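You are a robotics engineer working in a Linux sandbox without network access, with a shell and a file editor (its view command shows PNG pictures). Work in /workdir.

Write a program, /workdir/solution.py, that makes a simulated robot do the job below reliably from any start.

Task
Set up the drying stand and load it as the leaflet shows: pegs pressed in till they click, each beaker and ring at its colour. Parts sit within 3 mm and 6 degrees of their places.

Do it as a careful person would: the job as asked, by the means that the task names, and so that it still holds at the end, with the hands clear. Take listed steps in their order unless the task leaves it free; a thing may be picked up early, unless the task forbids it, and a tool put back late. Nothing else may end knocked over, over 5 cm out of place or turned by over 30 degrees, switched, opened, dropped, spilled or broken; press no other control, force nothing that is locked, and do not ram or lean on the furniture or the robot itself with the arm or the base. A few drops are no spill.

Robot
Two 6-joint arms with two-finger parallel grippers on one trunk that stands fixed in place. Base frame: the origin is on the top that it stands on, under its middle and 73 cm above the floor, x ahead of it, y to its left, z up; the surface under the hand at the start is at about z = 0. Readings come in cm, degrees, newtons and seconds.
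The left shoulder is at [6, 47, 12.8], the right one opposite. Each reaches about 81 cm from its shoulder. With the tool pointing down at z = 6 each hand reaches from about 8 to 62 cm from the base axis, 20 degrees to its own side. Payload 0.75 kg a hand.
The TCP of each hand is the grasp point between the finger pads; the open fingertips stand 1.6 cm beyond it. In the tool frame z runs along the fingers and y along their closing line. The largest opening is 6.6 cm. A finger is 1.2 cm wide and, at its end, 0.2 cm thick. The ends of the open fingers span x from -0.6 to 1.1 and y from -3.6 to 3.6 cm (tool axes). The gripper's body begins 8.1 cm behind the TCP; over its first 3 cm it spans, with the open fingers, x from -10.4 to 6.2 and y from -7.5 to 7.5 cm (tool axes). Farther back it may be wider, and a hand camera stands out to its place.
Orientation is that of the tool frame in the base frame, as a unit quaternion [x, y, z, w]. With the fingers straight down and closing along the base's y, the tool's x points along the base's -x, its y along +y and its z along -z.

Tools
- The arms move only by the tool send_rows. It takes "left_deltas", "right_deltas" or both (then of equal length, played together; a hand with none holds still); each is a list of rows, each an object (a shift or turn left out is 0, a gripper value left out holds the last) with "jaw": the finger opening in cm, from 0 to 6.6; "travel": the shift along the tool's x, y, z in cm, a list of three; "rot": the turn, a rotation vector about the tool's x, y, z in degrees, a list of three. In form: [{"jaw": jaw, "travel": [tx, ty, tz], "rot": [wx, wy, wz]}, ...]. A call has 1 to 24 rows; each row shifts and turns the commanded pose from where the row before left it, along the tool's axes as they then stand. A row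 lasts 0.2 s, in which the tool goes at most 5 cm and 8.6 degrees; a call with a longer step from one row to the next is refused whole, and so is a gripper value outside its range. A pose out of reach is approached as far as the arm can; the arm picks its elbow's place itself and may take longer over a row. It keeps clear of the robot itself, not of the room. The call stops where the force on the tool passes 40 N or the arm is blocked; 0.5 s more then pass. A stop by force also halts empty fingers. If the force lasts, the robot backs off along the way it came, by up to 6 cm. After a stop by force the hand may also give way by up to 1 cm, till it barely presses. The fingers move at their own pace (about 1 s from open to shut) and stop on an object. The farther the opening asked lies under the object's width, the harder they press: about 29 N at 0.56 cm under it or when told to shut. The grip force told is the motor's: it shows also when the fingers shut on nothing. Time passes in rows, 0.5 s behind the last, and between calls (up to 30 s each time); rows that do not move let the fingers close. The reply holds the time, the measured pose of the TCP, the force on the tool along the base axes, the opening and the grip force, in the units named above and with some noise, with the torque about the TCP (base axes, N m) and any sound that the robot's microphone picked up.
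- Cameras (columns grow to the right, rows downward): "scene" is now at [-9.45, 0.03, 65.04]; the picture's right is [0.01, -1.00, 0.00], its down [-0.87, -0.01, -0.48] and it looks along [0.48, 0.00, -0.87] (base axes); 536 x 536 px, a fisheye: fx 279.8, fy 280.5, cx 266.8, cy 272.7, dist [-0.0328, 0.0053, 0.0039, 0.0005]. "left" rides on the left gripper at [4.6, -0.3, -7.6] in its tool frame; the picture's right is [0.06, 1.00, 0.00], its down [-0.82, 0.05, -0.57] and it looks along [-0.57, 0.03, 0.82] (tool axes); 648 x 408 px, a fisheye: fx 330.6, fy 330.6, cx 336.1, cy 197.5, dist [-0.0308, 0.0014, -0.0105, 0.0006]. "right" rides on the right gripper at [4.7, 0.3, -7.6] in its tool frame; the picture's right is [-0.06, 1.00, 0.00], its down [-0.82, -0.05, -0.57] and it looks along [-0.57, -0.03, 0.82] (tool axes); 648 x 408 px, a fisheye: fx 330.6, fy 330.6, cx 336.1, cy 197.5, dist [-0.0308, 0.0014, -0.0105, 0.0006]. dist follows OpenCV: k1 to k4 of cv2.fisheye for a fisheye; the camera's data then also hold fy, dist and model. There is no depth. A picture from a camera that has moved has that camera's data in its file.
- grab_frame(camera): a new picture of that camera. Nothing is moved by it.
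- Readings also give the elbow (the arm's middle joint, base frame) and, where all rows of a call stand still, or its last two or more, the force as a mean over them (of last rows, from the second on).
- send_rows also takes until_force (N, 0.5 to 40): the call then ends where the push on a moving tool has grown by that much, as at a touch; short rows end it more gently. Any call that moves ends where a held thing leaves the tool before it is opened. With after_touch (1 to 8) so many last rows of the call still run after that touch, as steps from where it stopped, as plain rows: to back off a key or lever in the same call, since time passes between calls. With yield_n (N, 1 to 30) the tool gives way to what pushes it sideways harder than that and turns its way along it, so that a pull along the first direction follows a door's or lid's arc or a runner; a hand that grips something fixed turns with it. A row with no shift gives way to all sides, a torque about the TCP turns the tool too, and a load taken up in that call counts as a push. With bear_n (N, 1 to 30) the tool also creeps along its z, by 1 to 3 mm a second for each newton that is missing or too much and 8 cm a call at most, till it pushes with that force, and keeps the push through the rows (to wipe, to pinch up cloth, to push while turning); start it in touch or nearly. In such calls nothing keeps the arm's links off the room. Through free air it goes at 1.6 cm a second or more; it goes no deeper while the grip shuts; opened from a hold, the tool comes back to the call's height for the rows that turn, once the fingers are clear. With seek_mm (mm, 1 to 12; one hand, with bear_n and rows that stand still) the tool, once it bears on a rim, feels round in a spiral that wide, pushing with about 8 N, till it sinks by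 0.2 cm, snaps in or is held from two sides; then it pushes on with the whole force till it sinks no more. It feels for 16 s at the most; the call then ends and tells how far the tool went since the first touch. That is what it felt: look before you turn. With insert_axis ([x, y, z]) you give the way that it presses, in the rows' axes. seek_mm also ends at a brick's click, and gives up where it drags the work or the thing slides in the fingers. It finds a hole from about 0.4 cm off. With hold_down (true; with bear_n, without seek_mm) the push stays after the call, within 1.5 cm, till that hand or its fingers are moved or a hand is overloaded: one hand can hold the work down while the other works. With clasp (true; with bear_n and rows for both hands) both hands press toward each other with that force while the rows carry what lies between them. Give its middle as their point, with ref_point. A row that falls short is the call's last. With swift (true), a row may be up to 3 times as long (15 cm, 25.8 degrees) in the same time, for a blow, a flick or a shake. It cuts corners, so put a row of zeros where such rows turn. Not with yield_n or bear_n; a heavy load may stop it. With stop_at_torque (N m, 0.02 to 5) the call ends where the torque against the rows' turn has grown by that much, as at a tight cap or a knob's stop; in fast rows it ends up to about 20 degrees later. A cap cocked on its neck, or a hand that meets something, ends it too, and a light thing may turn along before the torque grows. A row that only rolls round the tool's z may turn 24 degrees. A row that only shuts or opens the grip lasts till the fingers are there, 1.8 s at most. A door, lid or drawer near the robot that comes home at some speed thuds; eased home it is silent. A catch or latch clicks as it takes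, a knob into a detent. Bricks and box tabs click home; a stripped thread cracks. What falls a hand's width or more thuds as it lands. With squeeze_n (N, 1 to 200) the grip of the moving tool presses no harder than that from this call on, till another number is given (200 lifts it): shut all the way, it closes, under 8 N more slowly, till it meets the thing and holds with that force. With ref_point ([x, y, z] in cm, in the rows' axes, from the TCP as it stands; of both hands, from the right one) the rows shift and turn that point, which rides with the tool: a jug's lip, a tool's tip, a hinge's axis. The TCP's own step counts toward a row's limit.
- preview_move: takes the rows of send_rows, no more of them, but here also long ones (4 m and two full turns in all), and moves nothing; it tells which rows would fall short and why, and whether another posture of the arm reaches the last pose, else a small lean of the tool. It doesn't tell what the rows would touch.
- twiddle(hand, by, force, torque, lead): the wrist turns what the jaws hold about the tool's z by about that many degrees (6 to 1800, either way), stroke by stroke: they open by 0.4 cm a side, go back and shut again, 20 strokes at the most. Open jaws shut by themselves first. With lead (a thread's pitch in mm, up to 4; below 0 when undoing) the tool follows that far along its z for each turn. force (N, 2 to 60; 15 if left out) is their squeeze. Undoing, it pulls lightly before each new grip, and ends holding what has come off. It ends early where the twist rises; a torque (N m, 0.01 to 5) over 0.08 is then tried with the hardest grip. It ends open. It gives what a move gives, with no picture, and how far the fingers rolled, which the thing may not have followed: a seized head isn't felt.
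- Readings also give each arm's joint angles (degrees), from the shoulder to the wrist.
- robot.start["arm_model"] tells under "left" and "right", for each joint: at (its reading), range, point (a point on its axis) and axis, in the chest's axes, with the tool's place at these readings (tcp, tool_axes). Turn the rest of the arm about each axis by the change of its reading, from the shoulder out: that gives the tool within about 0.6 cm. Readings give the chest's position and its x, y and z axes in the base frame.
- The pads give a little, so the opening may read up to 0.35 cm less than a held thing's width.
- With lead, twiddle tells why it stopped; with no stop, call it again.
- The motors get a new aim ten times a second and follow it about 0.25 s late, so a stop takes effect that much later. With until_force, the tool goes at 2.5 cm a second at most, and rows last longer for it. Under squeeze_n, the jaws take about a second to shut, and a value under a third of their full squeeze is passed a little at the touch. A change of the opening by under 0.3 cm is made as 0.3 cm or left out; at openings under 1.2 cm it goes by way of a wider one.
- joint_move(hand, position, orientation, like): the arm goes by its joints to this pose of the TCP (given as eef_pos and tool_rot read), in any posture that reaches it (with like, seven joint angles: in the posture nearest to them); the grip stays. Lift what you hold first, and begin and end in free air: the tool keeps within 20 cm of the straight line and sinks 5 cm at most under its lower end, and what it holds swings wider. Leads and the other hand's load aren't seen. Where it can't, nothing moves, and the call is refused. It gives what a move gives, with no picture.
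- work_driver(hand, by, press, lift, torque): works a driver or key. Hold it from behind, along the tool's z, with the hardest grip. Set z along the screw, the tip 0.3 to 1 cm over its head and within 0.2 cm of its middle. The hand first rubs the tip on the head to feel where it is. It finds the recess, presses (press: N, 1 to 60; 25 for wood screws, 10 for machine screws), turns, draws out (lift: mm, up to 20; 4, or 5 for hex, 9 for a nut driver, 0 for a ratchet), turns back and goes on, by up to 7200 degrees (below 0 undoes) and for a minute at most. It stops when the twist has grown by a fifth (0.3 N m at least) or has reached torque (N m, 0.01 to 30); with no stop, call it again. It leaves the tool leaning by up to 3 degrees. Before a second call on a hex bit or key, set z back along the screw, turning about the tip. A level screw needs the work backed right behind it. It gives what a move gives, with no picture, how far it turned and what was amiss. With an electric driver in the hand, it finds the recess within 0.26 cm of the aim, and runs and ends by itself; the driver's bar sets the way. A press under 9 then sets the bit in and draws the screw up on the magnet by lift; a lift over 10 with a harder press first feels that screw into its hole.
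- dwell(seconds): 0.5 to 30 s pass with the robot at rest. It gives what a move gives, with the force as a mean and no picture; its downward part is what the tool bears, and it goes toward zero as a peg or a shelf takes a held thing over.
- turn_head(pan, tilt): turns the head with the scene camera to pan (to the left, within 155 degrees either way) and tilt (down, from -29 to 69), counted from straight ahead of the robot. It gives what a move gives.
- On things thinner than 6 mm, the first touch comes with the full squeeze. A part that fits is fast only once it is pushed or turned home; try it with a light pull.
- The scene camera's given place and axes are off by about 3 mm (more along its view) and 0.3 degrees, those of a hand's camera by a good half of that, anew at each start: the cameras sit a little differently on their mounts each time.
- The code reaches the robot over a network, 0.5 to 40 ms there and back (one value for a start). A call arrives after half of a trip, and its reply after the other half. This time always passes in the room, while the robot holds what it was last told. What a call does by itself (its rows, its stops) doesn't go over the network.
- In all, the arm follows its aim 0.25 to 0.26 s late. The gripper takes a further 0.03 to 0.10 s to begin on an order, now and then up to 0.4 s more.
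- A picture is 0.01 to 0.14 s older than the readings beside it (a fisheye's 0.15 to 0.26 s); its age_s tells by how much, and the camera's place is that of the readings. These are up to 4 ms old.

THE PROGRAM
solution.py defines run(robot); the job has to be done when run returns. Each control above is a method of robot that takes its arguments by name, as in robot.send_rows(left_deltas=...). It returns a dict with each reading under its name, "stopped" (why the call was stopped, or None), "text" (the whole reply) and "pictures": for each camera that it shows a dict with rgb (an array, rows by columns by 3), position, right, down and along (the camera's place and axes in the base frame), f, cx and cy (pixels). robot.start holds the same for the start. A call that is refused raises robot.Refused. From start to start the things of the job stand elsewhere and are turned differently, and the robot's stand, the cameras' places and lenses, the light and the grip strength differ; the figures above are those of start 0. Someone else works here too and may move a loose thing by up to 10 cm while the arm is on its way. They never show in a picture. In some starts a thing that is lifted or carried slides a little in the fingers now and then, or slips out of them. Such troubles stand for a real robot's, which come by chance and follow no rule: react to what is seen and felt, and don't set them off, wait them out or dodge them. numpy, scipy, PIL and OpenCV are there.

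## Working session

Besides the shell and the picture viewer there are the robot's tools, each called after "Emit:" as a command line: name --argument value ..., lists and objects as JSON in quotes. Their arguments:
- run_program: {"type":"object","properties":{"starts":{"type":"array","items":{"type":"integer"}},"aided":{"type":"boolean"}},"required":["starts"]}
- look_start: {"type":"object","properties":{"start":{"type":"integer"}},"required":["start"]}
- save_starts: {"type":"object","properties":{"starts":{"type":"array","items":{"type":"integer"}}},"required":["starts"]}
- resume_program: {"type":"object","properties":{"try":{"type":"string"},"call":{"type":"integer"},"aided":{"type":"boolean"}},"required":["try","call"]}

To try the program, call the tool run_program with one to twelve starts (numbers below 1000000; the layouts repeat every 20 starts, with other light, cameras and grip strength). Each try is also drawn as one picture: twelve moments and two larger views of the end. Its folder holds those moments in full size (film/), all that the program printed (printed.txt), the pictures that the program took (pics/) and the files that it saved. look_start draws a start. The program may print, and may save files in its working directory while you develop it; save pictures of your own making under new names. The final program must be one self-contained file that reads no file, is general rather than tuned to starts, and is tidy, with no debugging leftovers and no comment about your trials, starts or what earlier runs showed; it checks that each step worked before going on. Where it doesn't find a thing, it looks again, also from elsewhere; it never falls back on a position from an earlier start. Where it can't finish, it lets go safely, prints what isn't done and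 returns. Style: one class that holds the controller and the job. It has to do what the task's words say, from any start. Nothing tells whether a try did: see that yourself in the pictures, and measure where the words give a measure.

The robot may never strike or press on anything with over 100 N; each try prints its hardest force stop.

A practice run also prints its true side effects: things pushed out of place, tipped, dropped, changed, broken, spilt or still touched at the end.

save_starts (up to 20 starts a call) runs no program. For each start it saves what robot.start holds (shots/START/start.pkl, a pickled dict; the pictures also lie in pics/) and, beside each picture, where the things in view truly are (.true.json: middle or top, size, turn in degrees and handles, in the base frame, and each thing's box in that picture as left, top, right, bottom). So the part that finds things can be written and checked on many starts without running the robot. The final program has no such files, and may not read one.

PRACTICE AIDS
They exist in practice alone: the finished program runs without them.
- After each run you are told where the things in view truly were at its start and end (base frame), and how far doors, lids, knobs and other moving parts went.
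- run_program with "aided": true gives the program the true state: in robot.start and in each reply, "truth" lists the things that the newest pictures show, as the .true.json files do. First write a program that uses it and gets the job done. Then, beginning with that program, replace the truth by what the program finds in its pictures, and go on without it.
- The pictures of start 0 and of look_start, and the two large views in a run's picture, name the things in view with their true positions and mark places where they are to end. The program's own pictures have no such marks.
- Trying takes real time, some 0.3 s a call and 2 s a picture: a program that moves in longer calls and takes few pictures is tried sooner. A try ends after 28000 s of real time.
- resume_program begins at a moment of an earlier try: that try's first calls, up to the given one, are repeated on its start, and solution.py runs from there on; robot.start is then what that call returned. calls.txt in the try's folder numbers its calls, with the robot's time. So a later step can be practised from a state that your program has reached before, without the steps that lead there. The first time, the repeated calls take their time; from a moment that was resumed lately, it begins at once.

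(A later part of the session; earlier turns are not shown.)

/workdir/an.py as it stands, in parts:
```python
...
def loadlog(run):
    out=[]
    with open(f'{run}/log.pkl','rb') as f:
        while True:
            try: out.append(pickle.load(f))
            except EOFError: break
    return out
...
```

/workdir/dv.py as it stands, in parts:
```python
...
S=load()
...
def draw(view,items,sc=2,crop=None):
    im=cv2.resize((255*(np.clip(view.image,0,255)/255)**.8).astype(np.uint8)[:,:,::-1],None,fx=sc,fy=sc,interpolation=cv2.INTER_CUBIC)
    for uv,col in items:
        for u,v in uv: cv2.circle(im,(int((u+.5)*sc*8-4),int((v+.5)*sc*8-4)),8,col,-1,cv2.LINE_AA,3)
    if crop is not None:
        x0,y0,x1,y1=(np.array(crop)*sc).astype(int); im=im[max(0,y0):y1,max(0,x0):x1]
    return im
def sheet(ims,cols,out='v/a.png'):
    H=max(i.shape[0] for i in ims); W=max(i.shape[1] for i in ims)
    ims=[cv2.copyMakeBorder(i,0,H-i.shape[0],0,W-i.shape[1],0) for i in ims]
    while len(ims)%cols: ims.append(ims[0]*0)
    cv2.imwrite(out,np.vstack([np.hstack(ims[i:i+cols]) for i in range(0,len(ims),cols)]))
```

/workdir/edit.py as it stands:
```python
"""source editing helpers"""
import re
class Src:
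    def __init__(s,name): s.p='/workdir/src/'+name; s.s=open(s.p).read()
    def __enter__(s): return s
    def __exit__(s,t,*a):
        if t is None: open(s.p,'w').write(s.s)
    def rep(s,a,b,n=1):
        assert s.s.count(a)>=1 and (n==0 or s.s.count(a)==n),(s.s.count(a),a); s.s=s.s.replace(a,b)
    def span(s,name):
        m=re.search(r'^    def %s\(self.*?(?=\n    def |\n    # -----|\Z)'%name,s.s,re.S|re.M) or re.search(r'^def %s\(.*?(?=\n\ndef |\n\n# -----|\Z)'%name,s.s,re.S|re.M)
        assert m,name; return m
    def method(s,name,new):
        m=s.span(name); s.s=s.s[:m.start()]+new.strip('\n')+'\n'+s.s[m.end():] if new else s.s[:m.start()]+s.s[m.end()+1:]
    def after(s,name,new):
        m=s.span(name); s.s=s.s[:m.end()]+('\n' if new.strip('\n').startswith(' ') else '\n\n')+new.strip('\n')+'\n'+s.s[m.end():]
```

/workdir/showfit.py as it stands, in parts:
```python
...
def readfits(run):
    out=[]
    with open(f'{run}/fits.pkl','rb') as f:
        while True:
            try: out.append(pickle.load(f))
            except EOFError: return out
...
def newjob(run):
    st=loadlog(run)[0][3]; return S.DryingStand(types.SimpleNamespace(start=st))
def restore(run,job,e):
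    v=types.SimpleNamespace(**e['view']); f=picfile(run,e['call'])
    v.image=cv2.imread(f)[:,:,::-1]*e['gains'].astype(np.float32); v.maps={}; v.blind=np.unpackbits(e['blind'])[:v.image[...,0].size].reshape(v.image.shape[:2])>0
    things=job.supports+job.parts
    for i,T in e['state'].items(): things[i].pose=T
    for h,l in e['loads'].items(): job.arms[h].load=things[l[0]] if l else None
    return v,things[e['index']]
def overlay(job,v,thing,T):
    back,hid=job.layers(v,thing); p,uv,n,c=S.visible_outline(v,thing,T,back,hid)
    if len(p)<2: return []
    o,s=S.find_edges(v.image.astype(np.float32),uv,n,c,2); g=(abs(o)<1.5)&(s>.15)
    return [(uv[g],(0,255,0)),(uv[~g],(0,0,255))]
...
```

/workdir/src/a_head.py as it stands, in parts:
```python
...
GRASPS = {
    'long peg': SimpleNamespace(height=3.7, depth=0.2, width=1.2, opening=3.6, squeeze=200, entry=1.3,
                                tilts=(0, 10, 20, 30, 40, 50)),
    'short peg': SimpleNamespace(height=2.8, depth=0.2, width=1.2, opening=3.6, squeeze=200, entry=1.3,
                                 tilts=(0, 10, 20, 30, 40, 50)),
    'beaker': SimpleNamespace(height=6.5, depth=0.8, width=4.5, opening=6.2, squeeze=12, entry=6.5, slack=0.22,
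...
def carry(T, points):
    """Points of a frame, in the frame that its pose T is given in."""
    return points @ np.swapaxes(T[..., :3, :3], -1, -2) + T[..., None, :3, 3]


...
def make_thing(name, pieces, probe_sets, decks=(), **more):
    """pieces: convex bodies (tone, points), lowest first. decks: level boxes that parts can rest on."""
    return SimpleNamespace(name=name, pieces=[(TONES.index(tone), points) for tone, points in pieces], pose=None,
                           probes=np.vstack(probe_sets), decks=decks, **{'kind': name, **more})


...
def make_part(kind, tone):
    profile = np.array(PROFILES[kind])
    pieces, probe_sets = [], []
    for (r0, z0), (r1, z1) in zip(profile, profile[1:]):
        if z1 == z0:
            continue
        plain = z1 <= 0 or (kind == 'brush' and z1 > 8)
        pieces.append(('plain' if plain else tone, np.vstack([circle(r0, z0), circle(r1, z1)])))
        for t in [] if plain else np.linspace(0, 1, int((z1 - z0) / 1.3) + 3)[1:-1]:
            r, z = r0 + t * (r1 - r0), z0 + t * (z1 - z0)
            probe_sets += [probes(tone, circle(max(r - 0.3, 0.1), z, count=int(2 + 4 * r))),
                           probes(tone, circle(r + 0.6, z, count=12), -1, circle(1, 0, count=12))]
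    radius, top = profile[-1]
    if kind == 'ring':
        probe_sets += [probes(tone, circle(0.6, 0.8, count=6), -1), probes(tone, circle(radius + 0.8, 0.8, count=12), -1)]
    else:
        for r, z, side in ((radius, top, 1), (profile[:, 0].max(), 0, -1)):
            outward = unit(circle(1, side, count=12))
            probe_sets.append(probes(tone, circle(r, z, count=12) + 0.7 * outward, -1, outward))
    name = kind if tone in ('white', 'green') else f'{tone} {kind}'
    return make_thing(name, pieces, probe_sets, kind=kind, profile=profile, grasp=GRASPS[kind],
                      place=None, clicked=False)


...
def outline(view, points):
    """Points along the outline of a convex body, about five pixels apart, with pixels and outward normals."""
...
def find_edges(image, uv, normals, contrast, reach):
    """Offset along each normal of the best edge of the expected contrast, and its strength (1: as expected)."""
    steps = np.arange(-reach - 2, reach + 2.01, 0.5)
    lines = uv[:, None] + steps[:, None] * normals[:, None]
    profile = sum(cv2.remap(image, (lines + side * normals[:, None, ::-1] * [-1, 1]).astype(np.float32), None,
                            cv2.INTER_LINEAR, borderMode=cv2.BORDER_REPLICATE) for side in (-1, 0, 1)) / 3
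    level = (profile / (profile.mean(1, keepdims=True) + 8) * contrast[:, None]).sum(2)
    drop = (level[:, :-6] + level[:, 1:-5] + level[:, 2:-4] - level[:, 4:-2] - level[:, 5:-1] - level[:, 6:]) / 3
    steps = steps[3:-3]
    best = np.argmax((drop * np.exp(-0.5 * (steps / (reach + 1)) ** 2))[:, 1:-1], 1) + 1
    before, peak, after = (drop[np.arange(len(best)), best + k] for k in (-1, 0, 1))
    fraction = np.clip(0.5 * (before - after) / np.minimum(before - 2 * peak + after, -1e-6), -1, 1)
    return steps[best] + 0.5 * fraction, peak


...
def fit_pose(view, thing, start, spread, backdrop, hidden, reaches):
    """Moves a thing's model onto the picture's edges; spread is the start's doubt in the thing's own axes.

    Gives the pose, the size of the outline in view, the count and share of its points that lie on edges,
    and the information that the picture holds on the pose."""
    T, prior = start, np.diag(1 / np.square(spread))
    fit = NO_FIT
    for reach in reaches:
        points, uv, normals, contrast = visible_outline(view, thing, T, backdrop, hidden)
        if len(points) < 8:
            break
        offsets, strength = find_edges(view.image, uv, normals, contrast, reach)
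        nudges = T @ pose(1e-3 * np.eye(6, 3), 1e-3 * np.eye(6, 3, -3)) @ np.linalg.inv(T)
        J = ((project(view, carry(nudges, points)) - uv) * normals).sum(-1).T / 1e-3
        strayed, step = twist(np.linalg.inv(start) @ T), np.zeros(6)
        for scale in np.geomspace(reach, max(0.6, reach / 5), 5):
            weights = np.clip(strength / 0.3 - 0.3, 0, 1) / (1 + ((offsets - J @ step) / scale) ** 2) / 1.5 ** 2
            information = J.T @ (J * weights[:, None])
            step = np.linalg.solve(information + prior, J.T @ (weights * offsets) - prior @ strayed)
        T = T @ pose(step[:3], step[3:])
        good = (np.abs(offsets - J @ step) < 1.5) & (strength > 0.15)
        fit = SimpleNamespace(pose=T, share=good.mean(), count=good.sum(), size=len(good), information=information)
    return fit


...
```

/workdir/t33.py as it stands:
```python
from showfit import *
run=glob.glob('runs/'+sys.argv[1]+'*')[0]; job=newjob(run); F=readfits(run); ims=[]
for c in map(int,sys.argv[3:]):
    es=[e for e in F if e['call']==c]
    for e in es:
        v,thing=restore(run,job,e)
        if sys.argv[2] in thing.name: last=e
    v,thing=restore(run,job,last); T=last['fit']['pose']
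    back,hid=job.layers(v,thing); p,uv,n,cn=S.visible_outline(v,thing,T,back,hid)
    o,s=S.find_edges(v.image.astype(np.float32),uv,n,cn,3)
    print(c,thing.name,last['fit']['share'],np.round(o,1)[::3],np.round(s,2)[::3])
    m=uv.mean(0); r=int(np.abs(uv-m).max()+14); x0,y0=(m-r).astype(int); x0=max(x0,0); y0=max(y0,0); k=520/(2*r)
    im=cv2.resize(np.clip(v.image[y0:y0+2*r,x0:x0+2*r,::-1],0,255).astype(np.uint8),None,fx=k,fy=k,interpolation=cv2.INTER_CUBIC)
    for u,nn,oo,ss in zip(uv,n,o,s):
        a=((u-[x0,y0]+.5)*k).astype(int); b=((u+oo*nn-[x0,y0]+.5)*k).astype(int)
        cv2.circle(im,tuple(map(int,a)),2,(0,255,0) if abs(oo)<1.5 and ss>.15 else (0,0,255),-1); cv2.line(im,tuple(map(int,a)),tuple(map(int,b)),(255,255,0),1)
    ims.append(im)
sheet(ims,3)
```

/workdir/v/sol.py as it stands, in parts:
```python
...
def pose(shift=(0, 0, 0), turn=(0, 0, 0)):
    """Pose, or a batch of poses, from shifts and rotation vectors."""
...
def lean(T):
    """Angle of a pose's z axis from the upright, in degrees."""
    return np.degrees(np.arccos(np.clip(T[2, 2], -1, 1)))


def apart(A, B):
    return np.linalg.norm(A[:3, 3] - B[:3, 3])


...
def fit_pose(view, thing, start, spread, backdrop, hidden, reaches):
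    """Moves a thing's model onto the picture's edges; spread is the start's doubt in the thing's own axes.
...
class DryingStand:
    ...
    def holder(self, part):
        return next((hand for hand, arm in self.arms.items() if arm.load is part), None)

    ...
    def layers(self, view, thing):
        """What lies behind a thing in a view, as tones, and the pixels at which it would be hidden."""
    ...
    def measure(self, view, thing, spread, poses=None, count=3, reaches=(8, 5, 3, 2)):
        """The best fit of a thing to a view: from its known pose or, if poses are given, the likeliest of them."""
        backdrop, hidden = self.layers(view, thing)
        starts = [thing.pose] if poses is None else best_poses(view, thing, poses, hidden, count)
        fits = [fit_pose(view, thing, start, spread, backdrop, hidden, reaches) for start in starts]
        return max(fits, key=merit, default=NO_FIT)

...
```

```bash
cd /workdir; n=$(grep -n "did not go into its place" runs/013_start26/dbg.txt | head -1 | cut -d: -f1); sed -n "$((n-52)),$((n+14))p" runs/013_start26/dbg.txt | cut -c1-140; grep -n "heard\|PLACED\|PICK\|Setback" runs/013_start26/dbg.txt | cut -c1-110 | head -36
```

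```text
   creep 4.3 [-0.88 -1.22  0.  ] [5.7, 8.1, 15.9] 4.9
   creep 4.1 [-0.91 -1.18  0.  ] [4.5, 7.1, 17.6] 5.7
   creep 4.0 [-0.94 -1.31  0.  ] [4.4, 7.4, 17.6] 6.6
   creep 3.8 [-0.96 -1.36  0.  ] [3.2, 7.2, 18.5] 7.4
   creep 3.8 [-0.97 -1.35  0.  ] [5.1, 9.1, 19.3] 8.2
   before read [0.97 0.27 4.81] lean [-2.65 -1.15] e [0.64 1.27 1.18 0.2  0.46 0.43] [5.1, 9.1, 19.3]
[376] None ['heard: snap']
   press read [-0.66 -0.08  1.14] lean [-2.21 -0.95] e [0.6  1.25 1.21 0.19 0.53 0.33] [2.1, 3.0, 16.0]
   press read [-0.66 -0.08  1.14] lean [-2.21 -0.95] e [0.6  1.56 1.42 0.19 0.57 0.33] [3.4, 4.8, 19.4]
[382 right]
   sight stand 0.97 128 [ 0.24 -0.32  0.59 -0.    0.13  0.02]
   sight short peg 1.00 77 [-0.5  -0.16  1.26  0.53 -1.77  0.  ]
   PLACED short peg True True [-0.5  -0.16  1.26] lean 1.8
   (state 382 )
PICK short peg right 0 0.1
[384 right]
   sight short peg 1.00 76 [ 0.1  -1.4   0.64 -0.14 -0.43  0.  ]
   creep 8.7 [ 0.04  3.26 -0.  ] [1.1, 1.4, 4.2] 0.0
   creep 6.5 [ 0.45  2.16 -0.  ] [-1.5, -2.6, 3.1] 1.5
   creep 4.9 [1.66 1.16 0.  ] [-2.6, -1.7, 3.7] 1.5
   creep 2.9 [1.57 1.06 0.  ] [-3.7, -3.0, 2.3] 1.5
   creep 1.5 [1.28 0.96 0.  ] [-5.9, -5.5, 1.7] 1.5
   creep 0.3 [0.49 0.35 0.  ] [-5.4, -4.1, 1.1] 1.5
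   gripped 1.06 29.7
   (state 391 )
[393 right]
   hold short peg 1.00 57 [ 0.3   0.   -0.09 -0.22 -0.09 -0.  ] 1.06
[395 right]
   hold short peg 0.89 54 [-0.3   0.12 -0.13  0.34 -0.19  0.  ] 1.06
   sight stand 0.99 124 [-0.25  0.02  0.11 -0.08 -0.04 -0.07]
   creep 3.2 [-1.32  2.44  0.  ] [3.7, 5.2, 1.4] 0.0
   creep 2.3 [0.04 1.6  0.  ] [3.4, 4.6, 2.2] 1.1
   creep 2.3 [1.04 1.28 0.  ] [0.6, 0.0, 2.4] 2.1
   creep 2.3 [1.04 1.28 0.  ] [2.1, 0.1, 1.7] 3.2
   creep 1.8 [1.44 1.13 0.  ] [-2.1, -5.6, 1.7] 4.3
   creep 1.0 [1.58 1.21 0.  ] [-2.6, -5.8, 1.1] 1.1
   creep -0.7 [1.63 0.9  0.  ] [-2.8, -8.8, 1.1] 2.1
[404 right]
   hold short peg 0.90 55 [ 0.46  0.15 -0.13  0.11 -0.28 -0.  ] 1.06
   sight stand 0.98 124 [ 0.2   0.09 -0.25 -0.11  0.02 -0.  ]
   creep 15.3 [1.29 1.44 0.  ] [-2.8, -8.8, 1.1] 0.0
   creep 13.4 [0.9  0.95 0.  ] [-4.3, -7.6, 0.6] 1.1
   creep 12.2 [ 0.19 -0.38  0.  ] [-3.5, -8.2, 0.5] 1.2
   creep 10.9 [-0.46 -1.52  0.  ] [-2.3, -4.5, 5.3] 3.7
   creep 10.9 [-0.48 -1.77  0.  ] [-0.5, -0.8, 6.8] 1.1
   creep 10.9 [-0.64 -2.    0.  ] [0.9, 4.3, 11.7] 2.1
   creep 10.9 [-0.63 -1.97  0.  ] [2.6, 4.3, 10.8] 3.2
   creep 10.9 [-0.62 -2.01  0.  ] [2.5, 5.9, 11.3] 4.2
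   creep 10.8 [-0.61 -2.01  0.  ] [3.1, 7.1, 12.0] 5.3
   creep 10.8 [-0.61 -2.01  0.  ] [3.3, 6.5, 11.5] 6.3
   creep 10.8 [-0.64 -2.    0.  ] [4.0, 9.0, 11.0] 7.4
   creep 10.8 [-0.6  -2.41  0.  ] [3.2, 9.0, 11.6] 8.4
Setback: the short peg did not go into its place
   (state 416 )
   (state 416 )
[419 right]
   hold short peg 0.92 56 [-0.35  0.01  0.16  0.02  0.19  0.  ] 1.06
[421 right]
   hold short peg 0.92 57 [-0.12 -0.11 -0.03  0.55 -0.25 -0.  ] 1.06
   sight stand 1.00 118 [-0.16  0.04  0.2  -0.05 -0.06  0.02]
   creep 6.7 [-2.6  -1.95  0.  ] [-1.2, -0.8, 3.0] 0.0
   creep 3.4 [-1.23  0.09  0.  ] [1.8, 2.7, 2.4] 1.0
   creep 2.4 [-0.08 -0.46  0.  ] [1.3, 1.2, 3.7] 1.4
   creep 1.1 [ 0.12 -0.08  0.  ] [1.1, 1.7, 3.3] 2.6
   creep -0.5 [0.73 0.97 0.  ] [1.4, 2.7, 3.2] 1.3
[427 right]
   hold short peg 0.90 56 [ 0.31  0.4   0.07 -0.01 -0.26  0.  ] 1.06
56:PICK long peg right 10 0.6
96:[76] None ['heard: snap']
108:   PLACED long peg True True [-0.28 -0.33  1.35] lean 0.4
110:PICK long peg right 0 0.0
153:[126] None ['heard: snap']
161:   PLACED long peg True True [-0.13 -0.16  1.06] lean 0.3
163:PICK long peg right 0 0.0
210:[175] None ['heard: snap']
221:   PLACED long peg True True [-0.24 -0.45  1.16] lean 1.6
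228:PICK short peg right 0 0.2
283:   PLACED short peg True False [-0.89 -0.26  2.34] lean 6.3
285:PICK short peg right 0 0.2
314:Setback: stopped in row 3 (right hand): the force on the tool passed its limit at 40 N (the readings are f
330:Setback: stopped in row 3 (right hand): the force on the tool passed its limit at 40 N (the readings are f
345:Setback: stopped in row 3 (right hand): the force on the tool passed its limit at 40 N (the readings are f
363:Setback: stopped in row 3 (right hand): the force on the tool passed its limit at 40 N (the readings are f
378:Setback: stopped in row 3 (right hand): the force on the tool passed its limit at 40 N (the readings are f
393:Setback: stopped in row 3 (right hand): the force on the tool passed its limit at 40 N (the readings are f
399:[329] None ['heard: snap']
405:   PLACED short peg True True [-0.4   0.36  1.43] lean 3.9
407:PICK short peg right 0 0.1
454:[376] None ['heard: snap']
460:   PLACED short peg True True [-0.5  -0.16  1.26] lean 1.8
462:PICK short peg right 0 0.1
500:Setback: the short peg did not go into its place
527:[438] None ['heard: snap']
534:   PLACED short peg True True [ 0.23 -0.03  1.1 ] lean 1.6
542:PICK pink beaker left 10 0.1
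580:   PLACED pink beaker True False [-0.5  -2.24  0.37] lean 0.4
582:PICK pink beaker right 10 0.0
610:   PLACED pink beaker True False [-0.53 -0.18  0.35] lean 0.4
612:PICK yellow beaker left 10 0.3
645:   PLACED yellow beaker True False [ 1.02 -1.6  -0.28] lean 0.2
647:PICK blue beaker left 10 0.3
674:   PLACED blue beaker True False [ 0.31  0.04 -0.56] lean 0.2
681:PICK pink ring left 10 0.2
```

```bash
cd /workdir; sed -n "236,314p" runs/013_start26/dbg.txt | cut -c1-140; sed -n "394,405p" runs/013_start26/dbg.txt | cut -c1-140; python3 t34.py 013_start26 short | head
```

```text
   gripped 1.06 30.1
   (state 194 )
[196 right]
   hold short peg 0.87 53 [ 0.07 -0.35 -0.47  0.51  0.81 -0.  ] 1.06
[198 right]
   hold short peg 0.91 58 [-0.25  0.33 -0.18 -0.51 -0.58  0.  ] 1.06
   sight stand 0.98 80 [ 0.07  0.11 -0.87 -0.06  0.08  0.22]
   creep 2.2 [-0.62 -0.28  0.  ] [13.3, 20.0, -0.3] 0.0
   creep 1.9 [-1.   -1.01  0.  ] [11.1, 17.5, -0.1] 1.4
   creep -0.6 [-0.88 -0.47  0.  ] [12.6, 17.4, -0.4] 2.1
[202 right]
   hold short peg 0.87 54 [ 0.01 -0.28 -0.41  0.6   0.43 -0.  ] 1.06
   sight stand 0.95 73 [-0.4  -0.05 -0.58 -0.05  0.04 -0.03]
   creep 15.5 [-1.02 -0.82  0.  ] [12.6, 17.4, -0.4] 0.0
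   creep 14.4 [-0.38 -0.26  0.  ] [12.7, 19.1, -0.3] 0.7
   creep 11.4 [-0.07  0.26  0.  ] [13.0, 17.9, -0.1] 2.3
   creep 10.0 [-0.23 -0.09  0.  ] [12.3, 17.5, 1.1] 2.3
   creep 9.6 [-0.1  -0.42  0.  ] [10.8, 16.5, 3.0] 2.3
   creep 9.2 [-0.07 -0.63  0.  ] [9.0, 12.7, 5.6] 4.6
   creep 8.9 [-0.35 -0.96  0.  ] [7.3, 12.8, 6.6] 6.7
   creep 7.3 [-0.02 -0.31  0.  ] [6.4, 10.4, 6.9] 1.3
   creep 6.8 [ 0.19 -0.25  0.  ] [7.6, 11.3, 8.1] 2.3
   creep 6.2 [-0.21 -1.46  0.  ] [6.0, 8.2, 10.8] 4.6
   creep 6.1 [-0.29 -1.53  0.  ] [7.5, 11.0, 8.7] 0.7
   creep 6.1 [-0.22 -1.53  0.  ] [6.7, 11.0, 10.6] 1.3
   creep 6.1 [-0.33 -1.61  0.  ] [6.6, 11.6, 10.7] 2.0
   creep 6.1 [-0.33 -1.61  0.  ] [4.7, 8.1, 11.0] 2.6
   creep 6.0 [-0.32 -1.63  0.  ] [7.1, 10.8, 11.4] 3.3
   creep 5.9 [-0.32 -1.54  0.  ] [8.0, 13.5, 11.2] 3.9
   creep 5.8 [-0.43 -1.2   0.  ] [8.0, 13.1, 11.4] 4.6
   creep 5.8 [-0.32 -1.19  0.  ] [7.3, 11.4, 13.1] 5.3
   creep 5.7 [-0.33 -1.15  0.  ] [7.5, 12.8, 13.3] 6.2
   creep 5.6 [-0.38 -1.11  0.  ] [7.3, 12.7, 13.9] 7.1
   creep 5.5 [-0.35 -1.12  0.  ] [6.9, 11.7, 14.8] 8.1
   before read [-0.01  0.37  6.49] lean [-4.1 -1.5] e [-0.19  1.69  1.56  0.22  0.06  0.08] [6.9, 11.7, 14.8]
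   press read [-1.14 -0.04  5.69] lean [-4.11 -1.5 ] e [-0.2   2.31  1.15  0.22  0.49 -0.02] [6.2, 11.4, 16.6]
   press read [-2.05 -0.66  5.11] lean [-3.83 -1.41] e [-0.16  2.61  1.37  0.2   0.3   0.08] [5.2, 9.2, 19.5]
   press read [-2.83 -1.1   3.73] lean [-3.6  -1.31] e [-0.15  2.87  1.52  0.2   0.26 -0.22] [4.8, 7.0, 18.5]
   press read [-3.26 -1.23  3.03] lean [-3.42 -1.33] e [-0.12  3.14  1.76  0.12  0.2  -0.02] [-4.0, -7.0, 19.4]
   press read [-3.2  -1.52  2.03] lean [-3.43 -1.33] e [-0.09  3.46  1.84  0.13  0.41  0.08] [6.1, 9.7, 27.5]
   press read [-3.35 -1.54  0.64] lean [-3.42 -1.32] e [-0.09  3.77  1.88  0.13  0.67  0.08] [7.4, 11.4, 27.0]
   press read [-3.83 -1.65  0.14] lean [-3.45 -1.15] e [-0.17  4.17  1.92  0.31  0.79 -0.22] [-1.6, -2.6, 24.3]
   press read [-3.78 -1.57  0.04] lean [-3.43 -1.15] e [-0.18  4.48  2.19  0.31  0.79 -0.22] [-0.2, 0.2, 28.2]
   press read [-3.81 -1.53  0.04] lean [-3.39 -1.22] e [-0.15  4.83  2.44  0.22  0.8  -0.11] [7.3, 12.6, 35.4]
[235 right]
   sight stand 0.97 115 [ 0.16 -0.19  0.82  0.06 -0.   -0.14]
   sight short peg 0.99 74 [-2.45  2.25  1.99  1.8   2.08  0.  ]
   PLACED short peg True False [-0.89 -0.26  2.34] lean 6.3
   (state 235 )
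PICK short peg right 0 0.2
[237 right]
   sight short peg 1.00 72 [ 0.05  0.3   0.55  0.48  0.36 -0.  ]
   creep 13.1 [0.06 2.02 0.21] [-5.9, -10.5, 0.4] 0.0
   creep 12.8 [-1.   -0.16 -0.08] [-8.5, -11.7, -0.7] 0.7
   creep 11.9 [-1.24 -0.57 -0.14] [-3.6, -6.5, 2.4] 2.1
   creep 11.6 [-1.52 -1.15 -0.22] [-1.4, -0.1, 3.0] 0.7
   creep 9.6 [-1.29 -0.64 -0.15] [2.1, 3.2, 3.4] 1.4
   creep 9.5 [-1.28 -0.63 -0.15] [-0.4, 0.4, 2.9] 0.7
   creep 5.6 [0.85 0.68 0.12] [3.4, 4.7, 2.2] 1.4
   creep 5.5 [0.85 0.69 0.13] [-4.1, -4.4, 1.5] 1.2
   creep 4.4 [0.43 0.4  0.07] [-2.8, -4.7, 3.0] 2.5
   creep -0.2 [0.44 0.49 0.08] [-3.9, -5.2, 2.6] 2.3
   gripped 1.06 29.7
   (state 248 )
   before read [-0.68 -0.43  2.91] lean [-6.32 -2.69] e [ 0.26  0.43  0.33 -0.25 -0.02  0.21] [-3.1, -5.5, 2.4]
   press read [-0.69 -0.33  2.81] lean [-6.35 -2.62] e [ 0.22  0.77  0.57 -0.16  0.11  0.11] [-0.5, -2.1, 7.0]
   press read [-0.68 -0.33  2.81] lean [-6.37 -2.63] e [ 0.22  1.14  0.77 -0.17  0.27  0.11] [-0.8, -1.3, 10.5]
   press read [-0.68 -0.33  2.81] lean [-6.37 -2.63] e [ 0.22  1.5   1.   -0.17  0.38  0.11] [0.5, 0.9, 13.0]
   press read [-0.71 -0.29  2.71] lean [-6.34 -2.7 ] e [ 0.25  1.84  1.24 -0.26  0.5   0.11] [-0.3, 0.9, 17.4]
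   press read [-0.62 -0.3   2.61] lean [-6.38 -2.52] e [ 0.18  2.15  1.54 -0.06  0.57  0.01] [-0.8, -2.0, 17.5]
   press read [-0.63 -0.3   2.51] lean [-6.37 -2.52] e [ 0.18  2.49  1.78 -0.06  0.69  0.01] [-2.8, -3.0, 20.3]
   press read [-0.62 -0.24  2.51] lean [-6.28 -2.49] e [ 0.17  2.76  2.19 -0.06  0.62  0.01] [-5.7, -8.9, 22.3]
   press read [-0.63 -0.24  2.51] lean [-6.27 -2.48] e [ 0.17  3.1   2.44 -0.06  0.71  0.01] [-4.6, -9.0, 22.9]
   press read [-0.8  -0.5   2.01] lean [-6.25 -2.47] e [ 0.19  3.46  2.56 -0.06  0.9   0.02] [3.6, 6.0, 29.5]
   press read [-1.31 -0.76 -0.09] lean [-6.03 -2.37] e [ 0.19  3.61  2.78 -0.06  1.    0.02] [0.9, 2.1, 29.4]
   press read [-1.32 -0.76 -0.19] lean [-6.02 -2.37] e [ 0.19  3.95  3.01 -0.06  1.11  0.02] [0.6, -0.1, 32.7]
   press read [-1.34 -0.71 -0.19] lean [-5.98 -2.47] e [ 0.23  4.31  3.25 -0.18  1.22  0.12] [1.6, 1.4, 33.5]
[261] stopped in row 3 (right hand): the force on the tool passed its limit at 40 N (the readings are from after the stop); the commanded po
Setback: stopped in row 3 (right hand): the force on the tool passed its limit at 40 N (the readings are from after the stop); the commanded
   (state 326 )
   (state 326 )
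   before read [-0.65 -0.62 -0.49] lean [-6.38 -2.35] e [0. 0. 0. 0. 0. 0.] [-0.1, -0.1, 0.7]
   press read [-0.72 -0.61 -0.49] lean [-6.23 -2.37] e [ 0.03  0.26  0.42 -0.09 -0.1   0.1 ] [-6.8, -9.8, 0.4]
   press read [-0.72 -0.61 -0.49] lean [-6.23 -2.37] e [ 0.03  0.61  0.65 -0.09  0.01  0.1 ] [0.6, 1.4, 4.7]
[329] None ['heard: snap']
   press read [-0.66 -0.53 -0.49] lean [-6.25 -2.38] e [ 0.03  0.96  0.9  -0.09  0.13  0.1 ] [-5.0, -7.2, 6.6]
   press read [-0.75 -0.57 -0.59] lean [-6.2  -2.44] e [ 0.06  1.31  1.12 -0.18  0.24  0.11] [1.0, 2.8, 12.6]
[335 right]
   sight stand 0.96 104 [ 0.1  -0.24  0.    0.03  0.05 -0.08]
   sight short peg 0.96 74 [-0.4   0.36  1.43  1.46 -3.64  0.  ]
   PLACED short peg True True [-0.4   0.36  1.43] lean 3.9
0 STAND [29.8, -1.0, 2.7] 35.0
235 blue short drying peg [-2.9  -1.08] [0.9, 6.8] 7
335 blue short drying peg [-2.33 -0.26] [0.9, 6.7] 5
359 blue short drying peg [-1.51 -0.84] [0.9, 6.7] 4
382 blue short drying peg [-0.93 -0.02] [0.9, 6.6] 3
382 yellow short drying peg [-1.2   0.89] [0.9, 6.5] 2
404 yellow short drying peg [-0.38  0.32] [0.9, 6.5] 2
443 pink short drying peg [0.74 1.48] [0.9, 6.5] 2
733 blue short drying peg [-0.93 -0.02] [1.0, 6.6] 1
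733 pink short drying peg [0.16 0.66] [0.9, 6.5] 1
```

```bash
cd /workdir; cat refit.py dv.py; ls runs; du -sh runs; df -h . | tail -1
```

```text
"""refit.py RUN pattern [calls]: repeats the logged fits with the present code"""
from showfit import *
run=glob.glob('runs/'+sys.argv[1]+'*')[0]; job=newjob(run); calls=list(map(int,sys.argv[3:])); ims=[]
for e in readfits(run):
    thing=(job.supports+job.parts)[e['index']]
    if sys.argv[2] in thing.name and e['view']['camera']!='scene' and (not calls or e['call'] in calls) and e['fit']['pose'] is not None:
        v,thing=restore(run,job,e); v.image=v.image.astype(np.float32); T0=thing.pose
        f=job.measure(v,thing,e['spread']); held=any(thing is a.load for a in job.arms.values())
        print(e['call'],thing.name,'held' if held else 'rest','%.2f/%d -> %.2f/%d'%(e['fit']['share'],e['fit']['count'],f.share,f.count),S.twist(np.linalg.inv(T0)@f.pose)*[10,10,10,57,57,57], (np.linalg.inv(v.tool)@f.pose)[:3,3] if held else '')
        if calls:
            it=overlay(job,v,thing,f.pose); uv=np.vstack([S.outline(v,S.carry(f.pose,p))[1] for _,p in thing.pieces]); ims.append(draw(v,it,float(os.environ.get('SC',1.5)),(*np.maximum(uv.min(0)-25,0),*(uv.max(0)+25))))
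if ims: sheet(ims,int(os.environ.get('COLS',6)))
"""dev helpers for offline tests"""
import sys, pickle, glob, json, os, time
import numpy as np, cv2
from an import loadlog, frames
np.set_printoptions(precision=2, suppress=True, linewidth=190)
import types
def load():
    m=types.ModuleType('sol'); src=''.join(open(f).read() for f in sorted(glob.glob('/workdir/src/[a-y]_*.py')))
    open('/workdir/v/sol.py','w').write(src)
    exec(compile(src,'/workdir/v/sol.py','exec'),m.__dict__); return m
S=load()
def mkview(p):
    T=np.eye(4); u,_,v=np.linalg.svd(np.array([p['right'],p['down'],p['along']],float).T); T[:3,:3]=u@v; T[:3,3]=p['position']
    return types.SimpleNamespace(image=p['rgb'].astype(np.float32),pose=T,focal=np.array([p['f'],p['fy']]),centre=np.array([p['cx'],p['cy']]),dist=np.array(p['dist']),maps={})
def draw(view,items,sc=2,crop=None):
    im=cv2.resize((255*(np.clip(view.image,0,255)/255)**.8).astype(np.uint8)[:,:,::-1],None,fx=sc,fy=sc,interpolation=cv2.INTER_CUBIC)
    for uv,col in items:
        for u,v in uv: cv2.circle(im,(int((u+.5)*sc*8-4),int((v+.5)*sc*8-4)),8,col,-1,cv2.LINE_AA,3)
    if crop is not None:
        x0,y0,x1,y1=(np.array(crop)*sc).astype(int); im=im[max(0,y0):y1,max(0,x0):x1]
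    return im
def sheet(ims,cols,out='v/a.png'):
    H=max(i.shape[0] for i in ims); W=max(i.shape[1] for i in ims)
    ims=[cv2.copyMakeBorder(i,0,H-i.shape[0],0,W-i.shape[1],0) for i in ims]
    while len(ims)%cols: ims.append(ims[0]*0)
    cv2.imwrite(out,np.vstack([np.hstack(ims[i:i+cols]) for i in range(0,len(ims),cols)]))
002_start0
003_start0
003_start12
004_start0
005_start3
006_start3
007_start3
008_start3
009_start3
010_start3
011_start3
012_start2
013_start22
013_start26
013_start30
013_start36
624M	runs
/dev/vda        252G  2.1G   80G   3% /
```

```bash
cd /workdir; cp -r src src_v4; cat > t35.py <<'E'
"""edge-measure variants on logged pictures"""
from showfit import *
import collections
MODE={'coarse':0,'fine':0}
def find_edges(image, uv, normals, contrast, reach):
    steps = np.arange(-reach - 2, reach + 2.01, 0.5)
    lines = uv[:, None] + steps[:, None] * normals[:, None]
    profile = sum(cv2.remap(image, (lines + side * normals[:, None, ::-1] * [-1, 1]).astype(np.float32), None,
                            cv2.INTER_LINEAR, borderMode=cv2.BORDER_REPLICATE) for side in (-1, 0, 1)) / 3
    coloured = np.abs(contrast.sum(1)) < 0.3*np.abs(contrast).sum(1)
    shade = profile.mean(2, keepdims=True) + 8
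    profile = profile / shade ** (MODE['coarse' if reach>3 else 'fine'] * coloured)[:, None, None]
    level = (profile / (profile.mean(1, keepdims=True) + .06*profile.mean((1,2),keepdims=True)) * contrast[:, None]).sum(2)
    drop = (level[:, :-6] + level[:, 1:-5] + level[:, 2:-4] - level[:, 4:-2] - level[:, 5:-1] - level[:, 6:]) / 3
    steps = steps[3:-3]
    best = np.argmax((drop * np.exp(-0.5 * (steps / (reach + 1)) ** 2))[:, 1:-1], 1) + 1
    before, peak, after = (drop[np.arange(len(best)), best + k] for k in (-1, 0, 1))
    fraction = np.clip(0.5 * (before - after) / np.minimum(before - 2 * peak + after, -1e-6), -1, 1)
    return steps[best] + 0.5 * fraction, peak
S.find_edges=find_edges
rng=np.random.default_rng(0); res=collections.defaultdict(list)
variants=[(0,0),(1,0),(1,.5),(1,.75),(1,1)]
for run in sorted(glob.glob('runs/013*'))+['runs/011_start3']:
    job=newjob(run); done=set()
    for e in readfits(run):
        thing=(job.supports+job.parts)[e['index']]
        if sys.argv[1] not in thing.name or 'tray' in thing.name or e['view']['camera']=='scene' or e['fit']['pose'] is None or (e['call'],e['index']) in done or e['state'][e['index']] is None or e['fit']['size']<30: continue
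        done.add((e['call'],e['index']))
        if len(done)%int(sys.argv[2]): continue
        v,thing=restore(run,job,e); v.image=v.image.astype(np.float32); T0=thing.pose; held=job.holder(thing)
        back,hid=job.layers(v,thing); nudge=[S.pose(rng.normal(0,1,3)*[.25,.25,.05]) for _ in range(3)]
        if S.lean(T0)>20: continue
        for var in variants:
            MODE['coarse'],MODE['fine']=var
            f=S.fit_pose(v,thing,T0,e['spread'],back,hid,(8,5,3,2))
            gs=[S.fit_pose(v,thing,n@T0,e['spread'],back,hid,(12,8,5,3,2)) for n in nudge]
            if f.pose is None or any(g.pose is None for g in gs): continue
            res[var].append((run,e['call'],bool(held),f.share,np.mean([g.share for g in gs]),max(S.apart(g.pose,f.pose) for g in gs),*(f.pose[:3,3]-T0[:3,3]),S.lean(f.pose)))
for var in variants:
    a=np.array([r[2:] for r in res[var]],float)
    for h in (0,1):
        b=a[a[:,0]==h]
        print(var,'held' if h else 'rest',len(b),'share med %.2f p10 %.2f min %.2f'%(np.median(b[:,1]),*np.percentile(b[:,1],[10,0])),'nudged %.2f p10 %.2f'%(b[:,2].mean(),np.percentile(b[:,2],10)),'apart med %.2f p90 %.2f mm'%tuple(np.percentile(b[:,3],[50,90])*10),'dz med %.2f sd %.2f'%(np.median(b[:,6])*10,np.std(b[:,6])*10),'lean %.2f'%np.median(b[:,7]))
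E
time python3 t35.py ring 1 & (python3 t35.py beaker 2 > v/b.txt); wait; cat v/b.txt
```

```text
(0, 0) rest 103 share med 0.77 p10 0.39 min 0.00 nudged 0.73 p10 0.37 apart med 0.32 p90 0.98 mm dz med -0.47 sd 0.79 lean 1.04
(0, 0) held 73 share med 0.87 p10 0.64 min 0.54 nudged 0.82 p10 0.59 apart med 0.13 p90 1.70 mm dz med 0.07 sd 0.53 lean 1.13
(1, 0) rest 103 share med 0.78 p10 0.61 min 0.00 nudged 0.77 p10 0.61 apart med 0.25 p90 0.77 mm dz med -0.28 sd 1.01 lean 0.90
(1, 0) held 73 share med 0.87 p10 0.63 min 0.54 nudged 0.82 p10 0.61 apart med 0.13 p90 2.72 mm dz med 0.09 sd 0.53 lean 1.12
(1, 0.5) rest 103 share med 0.86 p10 0.69 min 0.00 nudged 0.81 p10 0.68 apart med 0.24 p90 0.81 mm dz med -0.26 sd 1.07 lean 0.72
(1, 0.5) held 73 share med 0.88 p10 0.70 min 0.63 nudged 0.84 p10 0.65 apart med 0.13 p90 3.87 mm dz med 0.33 sd 0.65 lean 1.04
(1, 0.75) rest 103 share med 0.86 p10 0.67 min 0.00 nudged 0.82 p10 0.67 apart med 0.23 p90 0.85 mm dz med -0.18 sd 1.13 lean 0.76
(1, 0.75) held 73 share med 0.88 p10 0.73 min 0.66 nudged 0.84 p10 0.70 apart med 0.13 p90 4.28 mm dz med 0.37 sd 0.75 lean 1.02
(1, 1) rest 103 share med 0.86 p10 0.66 min 0.00 nudged 0.82 p10 0.65 apart med 0.23 p90 0.80 mm dz med -0.12 sd 1.21 lean 0.74
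(1, 1) held 73 share med 0.88 p10 0.73 min 0.66 nudged 0.83 p10 0.69 apart med 0.13 p90 4.61 mm dz med 0.47 sd 0.83 lean 1.07
(0, 0) rest 51 share med 0.95 p10 0.80 min 0.01 nudged 0.91 p10 0.80 apart med 0.27 p90 0.63 mm dz med -0.19 sd 0.83 lean 0.32
(0, 0) held 24 share med 0.96 p10 0.83 min 0.66 nudged 0.93 p10 0.83 apart med 0.09 p90 0.25 mm dz med 0.30 sd 0.99 lean 0.74
(1, 0) rest 51 share med 0.95 p10 0.80 min 0.01 nudged 0.91 p10 0.81 apart med 0.30 p90 0.51 mm dz med -0.19 sd 0.83 lean 0.32
(1, 0) held 24 share med 0.96 p10 0.82 min 0.61 nudged 0.94 p10 0.85 apart med 0.08 p90 0.26 mm dz med 0.29 sd 0.95 lean 0.69
(1, 0.5) rest 51 share med 0.97 p10 0.82 min 0.01 nudged 0.92 p10 0.82 apart med 0.29 p90 0.61 mm dz med -0.09 sd 0.82 lean 0.44
(1, 0.5) held 24 share med 0.98 p10 0.85 min 0.62 nudged 0.95 p10 0.87 apart med 0.09 p90 0.22 mm dz med 0.39 sd 0.96 lean 0.79
(1, 0.75) rest 51 share med 0.97 p10 0.84 min 0.01 nudged 0.92 p10 0.83 apart med 0.29 p90 0.60 mm dz med 0.07 sd 0.88 lean 0.51
(1, 0.75) held 24 share med 0.98 p10 0.89 min 0.60 nudged 0.95 p10 0.89 apart med 0.10 p90 0.25 mm dz med 0.46 sd 0.97 lean 0.95
(1, 1) rest 51 share med 0.96 p10 0.85 min 0.00 nudged 0.92 p10 0.84 apart med 0.33 p90 0.55 mm dz med 0.07 sd 0.94 lean 0.58
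(1, 1) held 24 share med 0.96 p10 0.88 min 0.59 nudged 0.95 p10 0.90 apart med 0.11 p90 0.29 mm dz med 0.46 sd 0.98 lean 0.98
real	0m46.914s
user	0m45.955s
sys	0m0.177s
```

```bash
cd /workdir; cat > e1.py <<'E'
from edit import *
with Src('a_head.py') as s:
    s.rep('''def find_edges(image, uv, normals, contrast, reach):
    """Offset along each normal of the best edge of the expected contrast, and its strength (1: as expected)."""
''','''def find_edges(image, uv, normals, contrast, reach, flatten):
    """Offset along each normal of the best edge of the expected contrast, and its strength (1: as expected).

    flatten is the share of light and shade that is taken out first."""
''')
    s.rep('''    level = (profile / (profile.mean(1, keepdims=True) + 8) * contrast[:, None]).sum(2)
''','''    shade = profile.mean(2, keepdims=True) + 8
    profile = profile * (shade.mean(1, keepdims=True) / shade) ** flatten
    level = (profile / (profile.mean(1, keepdims=True) + 8) * contrast[:, None]).sum(2)
''')
    s.rep("find_edges(view.image, uv, normals, contrast, reach)","find_edges(view.image, uv, normals, contrast, reach, thing.flatten)")
    s.rep("**{'kind': name, **more})","**{'kind': name, 'flatten': 0, **more})")
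    s.rep("""grasp=GRASPS[kind],
                      place=None, clicked=False)""","""grasp=GRASPS[kind],
                      flatten=0 if tone == 'white' else 0.7, place=None, clicked=False)""")
E
python3 e1.py; sed -i 's/uv,n,c,2); g=/uv,n,c,2,thing.flatten); g=/' showfit.py; sed -i 's/uv,n,cn,3)/uv,n,cn,3,thing.flatten)/' t33.py
cat > t36.py <<'E'
"""worst first fits of a kind with the present code"""
from showfit import *
out=[]
for run in sorted(sum([glob.glob('runs/'+r+'*') for r in sys.argv[2:]],[])):
    job=newjob(run); done=set()
    for e in readfits(run):
        thing=(job.supports+job.parts)[e['index']]
        if sys.argv[1] not in thing.name or 'tray' in thing.name or e['view']['camera']=='scene' or e['fit']['pose'] is None or (e['call'],e['index']) in done or e['state'][e['index']] is None or e['fit']['size']<30: continue
        done.add((e['call'],e['index']))
        v,thing=restore(run,job,e); v.image=v.image.astype(np.float32)
        f=job.measure(v,thing,e['spread'])
        if f.pose is None: continue
        it=overlay(job,v,thing,f.pose); uv=np.vstack([S.outline(v,S.carry(f.pose,p))[1] for _,p in thing.pieces]); m=uv.mean(0); r=np.abs(uv-m).max()+15
        im=cv2.resize(draw(v,it,3,(*np.maximum(m-r,0),*(m+r))),(260,260),interpolation=cv2.INTER_AREA)
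        cv2.putText(im,'%s %d %.2f>%.2f'%(run[-2:],e['call'],e['fit']['share'],f.share),(3,250),0,.6,(0,255,255),2)
        out.append((f.share,e['fit']['share'],im))
a=np.array([o[:2] for o in out]); print(len(a),np.percentile(a,[2,10,25,50],axis=0).T)
out.sort(key=lambda o:o[0]); sheet([o[2] for o in out[:18]],6)
E
python3 t36.py brush 013 011; python3 t36.py ring 013 011
```

```text
68 [[0.91 0.93 0.94 0.95]
 [0.94 0.94 0.96 0.97]]
177 [[0.59 0.67 0.75 0.87]
 [0.34 0.55 0.69 0.82]]
```

View /workdir/v/a.png

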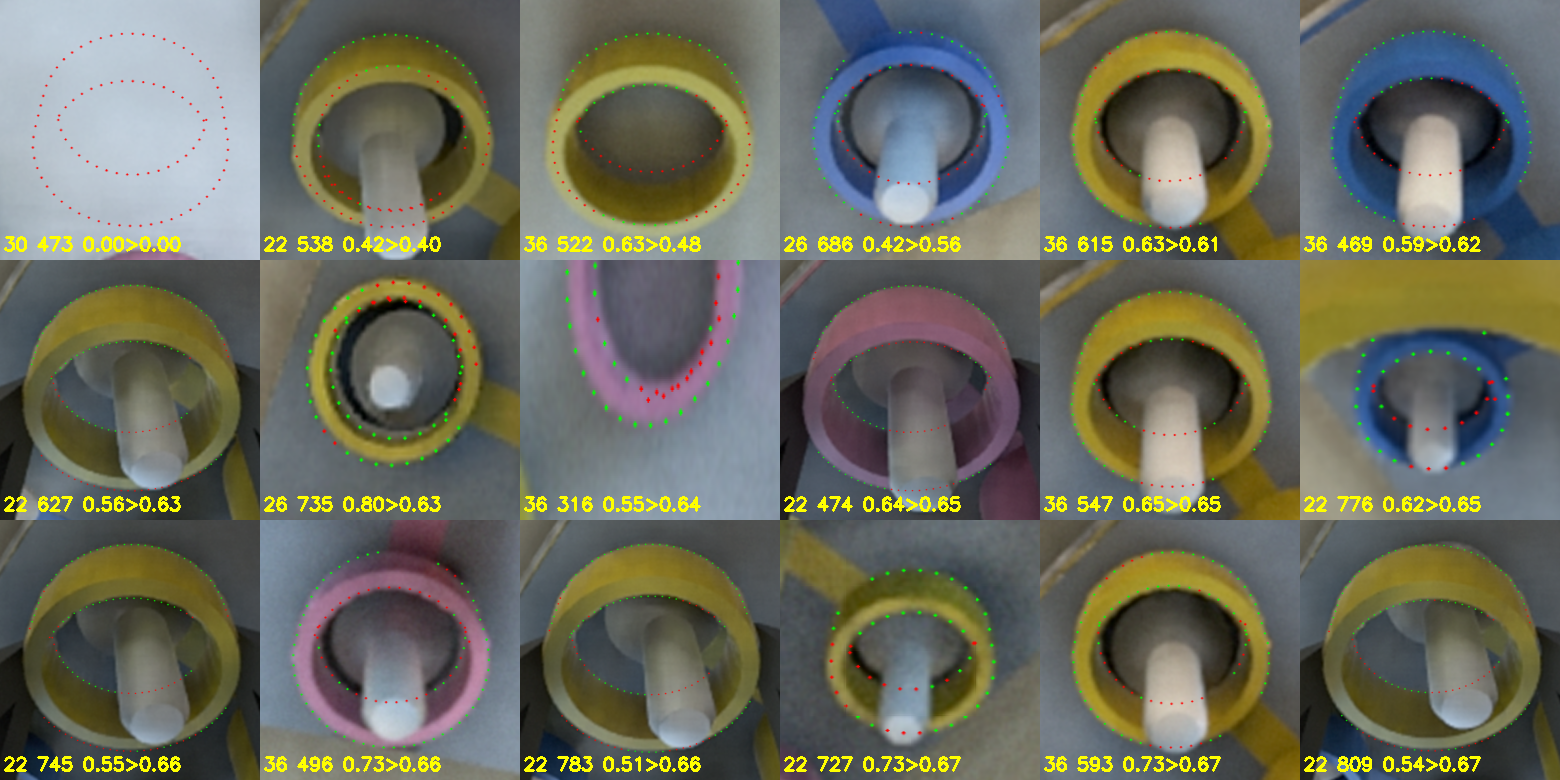

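```bash
cd /workdir; grep -n -B14 "Setback: the stand was not" runs/013_start22/dbg.txt | cut -c1-130; python3 - <<'E'
from dv import *
for n,name,kw,d in loadlog('runs/013_start22'):
    if 613<=n<=619 or 508<=n<=516:
        print(n,name,d.get('right_eef_pos'),d.get('right_ft_force'),d.get('right_opening'),len(kw.get('right_deltas',[])))
E
awk '/PICK yellow ring right 10 0.7/,/Setback/' runs/013_start22/dbg.txt | head -16 | cut -c1-120
```

```text
898-   hold yellow ring 0.91 96 [ 1.84 -0.3   0.31  1.84 -1.24 -0.  ] 4.44
899-[770 right]
900-   hold yellow ring 0.92 109 [-0.1   0.24 -0.44 -0.06  0.13 -0.  ] 4.44
901-   sight stand 0.82 37 [ 0.27 -0.7   0.74  0.03 -0.09 -0.21]
902-[774 right]
903-   hold yellow ring 0.59 71 [-0.03  0.2  -0.31  0.54 -0.63 -0.  ] 4.44
904-   sight stand 0.51 30 [ 0.51 -3.43  1.51  0.05 -0.33 -0.43]
905-   search stand 0.64 29 (array([35.6 ,  0.28,  0.01]), np.float64(0.01582749262714551))
906-[776 right]
907-   sight stand 0.97 65 [ 0.02  2.55 -1.63  0.07  0.11  0.59]
908-   sight yellow beaker 1.00 39 [-0.51  1.2  -1.15  0.09 -0.43  0.  ]
909-   sight blue beaker 0.96 25 [ 0.25  0.8  -0.44  0.18 -0.49  0.  ]
910-   sight pink ring 0.88 23 [ 0.29 -0.04 -0.18 -0.15 -0.15 -0.  ]
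911-   sight blue ring 0.62 24 [-0.77 -0.47  0.01 -0.17  0.21  0.  ]
912:Setback: the stand was not where it had been
508 grab_frame None None None 0
509 send_rows [21.42, -0.57, 2.9] [-2.2, -4.8, 2.9] 5.84 6
510 send_rows [21.2, -0.66, 2.88] [3.3, 11.1, -1.6] 5.84 3
511 send_rows [21.2, -0.66, 2.88] [4.1, 10.4, -1.8] 5.84 1
512 send_rows [21.2, -0.64, 2.89] [1.6, 4.4, -2.0] 5.84 1
513 send_rows [21.17, -0.52, 2.89] [1.0, 3.1, -0.9] 5.84 1
514 send_rows [21.16, -0.4, 2.91] [1.4, 1.9, 1.9] 5.84 1
515 send_rows [21.1, -0.36, 2.92] [1.2, -0.7, 0.4] 6.56 1
516 send_rows [20.17, -2.76, 8.36] [4.9, 13.2, -2.9] 6.56 8
613 send_rows [39.44, -2.99, 10.75] [-6.2, -7.8, -0.3] 4.32 14
614 grab_frame None None None 0
615 send_rows [39.52, -2.56, 9.64] [2.5, 2.0, 4.6] 4.32 4
616 send_rows [39.22, -2.8, 4.95] [-2.3, -1.8, 3.0] 4.32 6
617 send_rows [39.14, -2.9, 4.76] [11.2, 13.9, -2.2] 4.32 3
618 send_rows [39.12, -2.94, 4.58] [0.2, 0.4, -1.7] 4.32 3
619 send_rows [39.12, -2.94, 4.58] [0.7, 0.1, -2.3] 4.32 5
PICK yellow ring right 10 0.7
[508 right]
   sight yellow ring 0.85 85 [-0.36  0.1  -1.36  1.05  0.37 -0.  ]
   creep 5.4 [-0.19  1.18  0.22] [3.3, 11.1, -1.6] 0.0
   creep 5.4 [-0.19  1.18  0.22] [4.1, 10.4, -1.8] 1.4
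   creep 5.4 [-0.19  0.96  0.17] [1.6, 4.4, -2.0] 2.7
   creep 5.2 [ 0.15 -0.27 -0.04] [1.0, 3.1, -0.9] 4.7
   creep 5.1 [ 0.28 -1.52 -0.28] [1.4, 1.9, 1.9] 8.2
Setback: the fingers met something beside the yellow ring
PICK yellow ring right 10 0.7
[560 right]
   sight yellow ring 0.81 77 [-1.53 -1.27 -3.95 -0.56  0.49 -0.  ]
   creep 10.6 [ 1.4  -1.82 -0.24] [-2.9, -11.4, 1.1] 0.0
   creep 10.6 [ 1.29 -1.72 -0.23] [-2.8, -7.9, 0.2] 1.1
   creep 10.6 [ 0.89 -1.63 -0.24] [-1.9, -4.3, 2.3] 2.2
   creep 10.4 [-0.69 -1.94 -0.4 ] [-0.5, -1.3, 3.3] 3.3
```

```bash
cd /workdir; SC=1.2 COLS=2 python3 showfit.py 013_start22 770 774; grep -h "sight stand" runs/013*/dbg.txt | awk '{print $3}' | sort -n | head -40 | tr '\n' ' '
```

```text
0.34 0.51 0.58 0.60 0.64 0.64 0.64 0.65 0.69 0.70 0.72 0.72 0.72 0.72 0.76 0.77 0.78 0.78 0.79 0.79 0.80 0.80 0.80 0.80 0.82 0.82 0.82 0.82 0.82 0.83 0.84 0.84 0.84 0.84 0.84 0.84 0.85 0.85 0.85 0.85 
```

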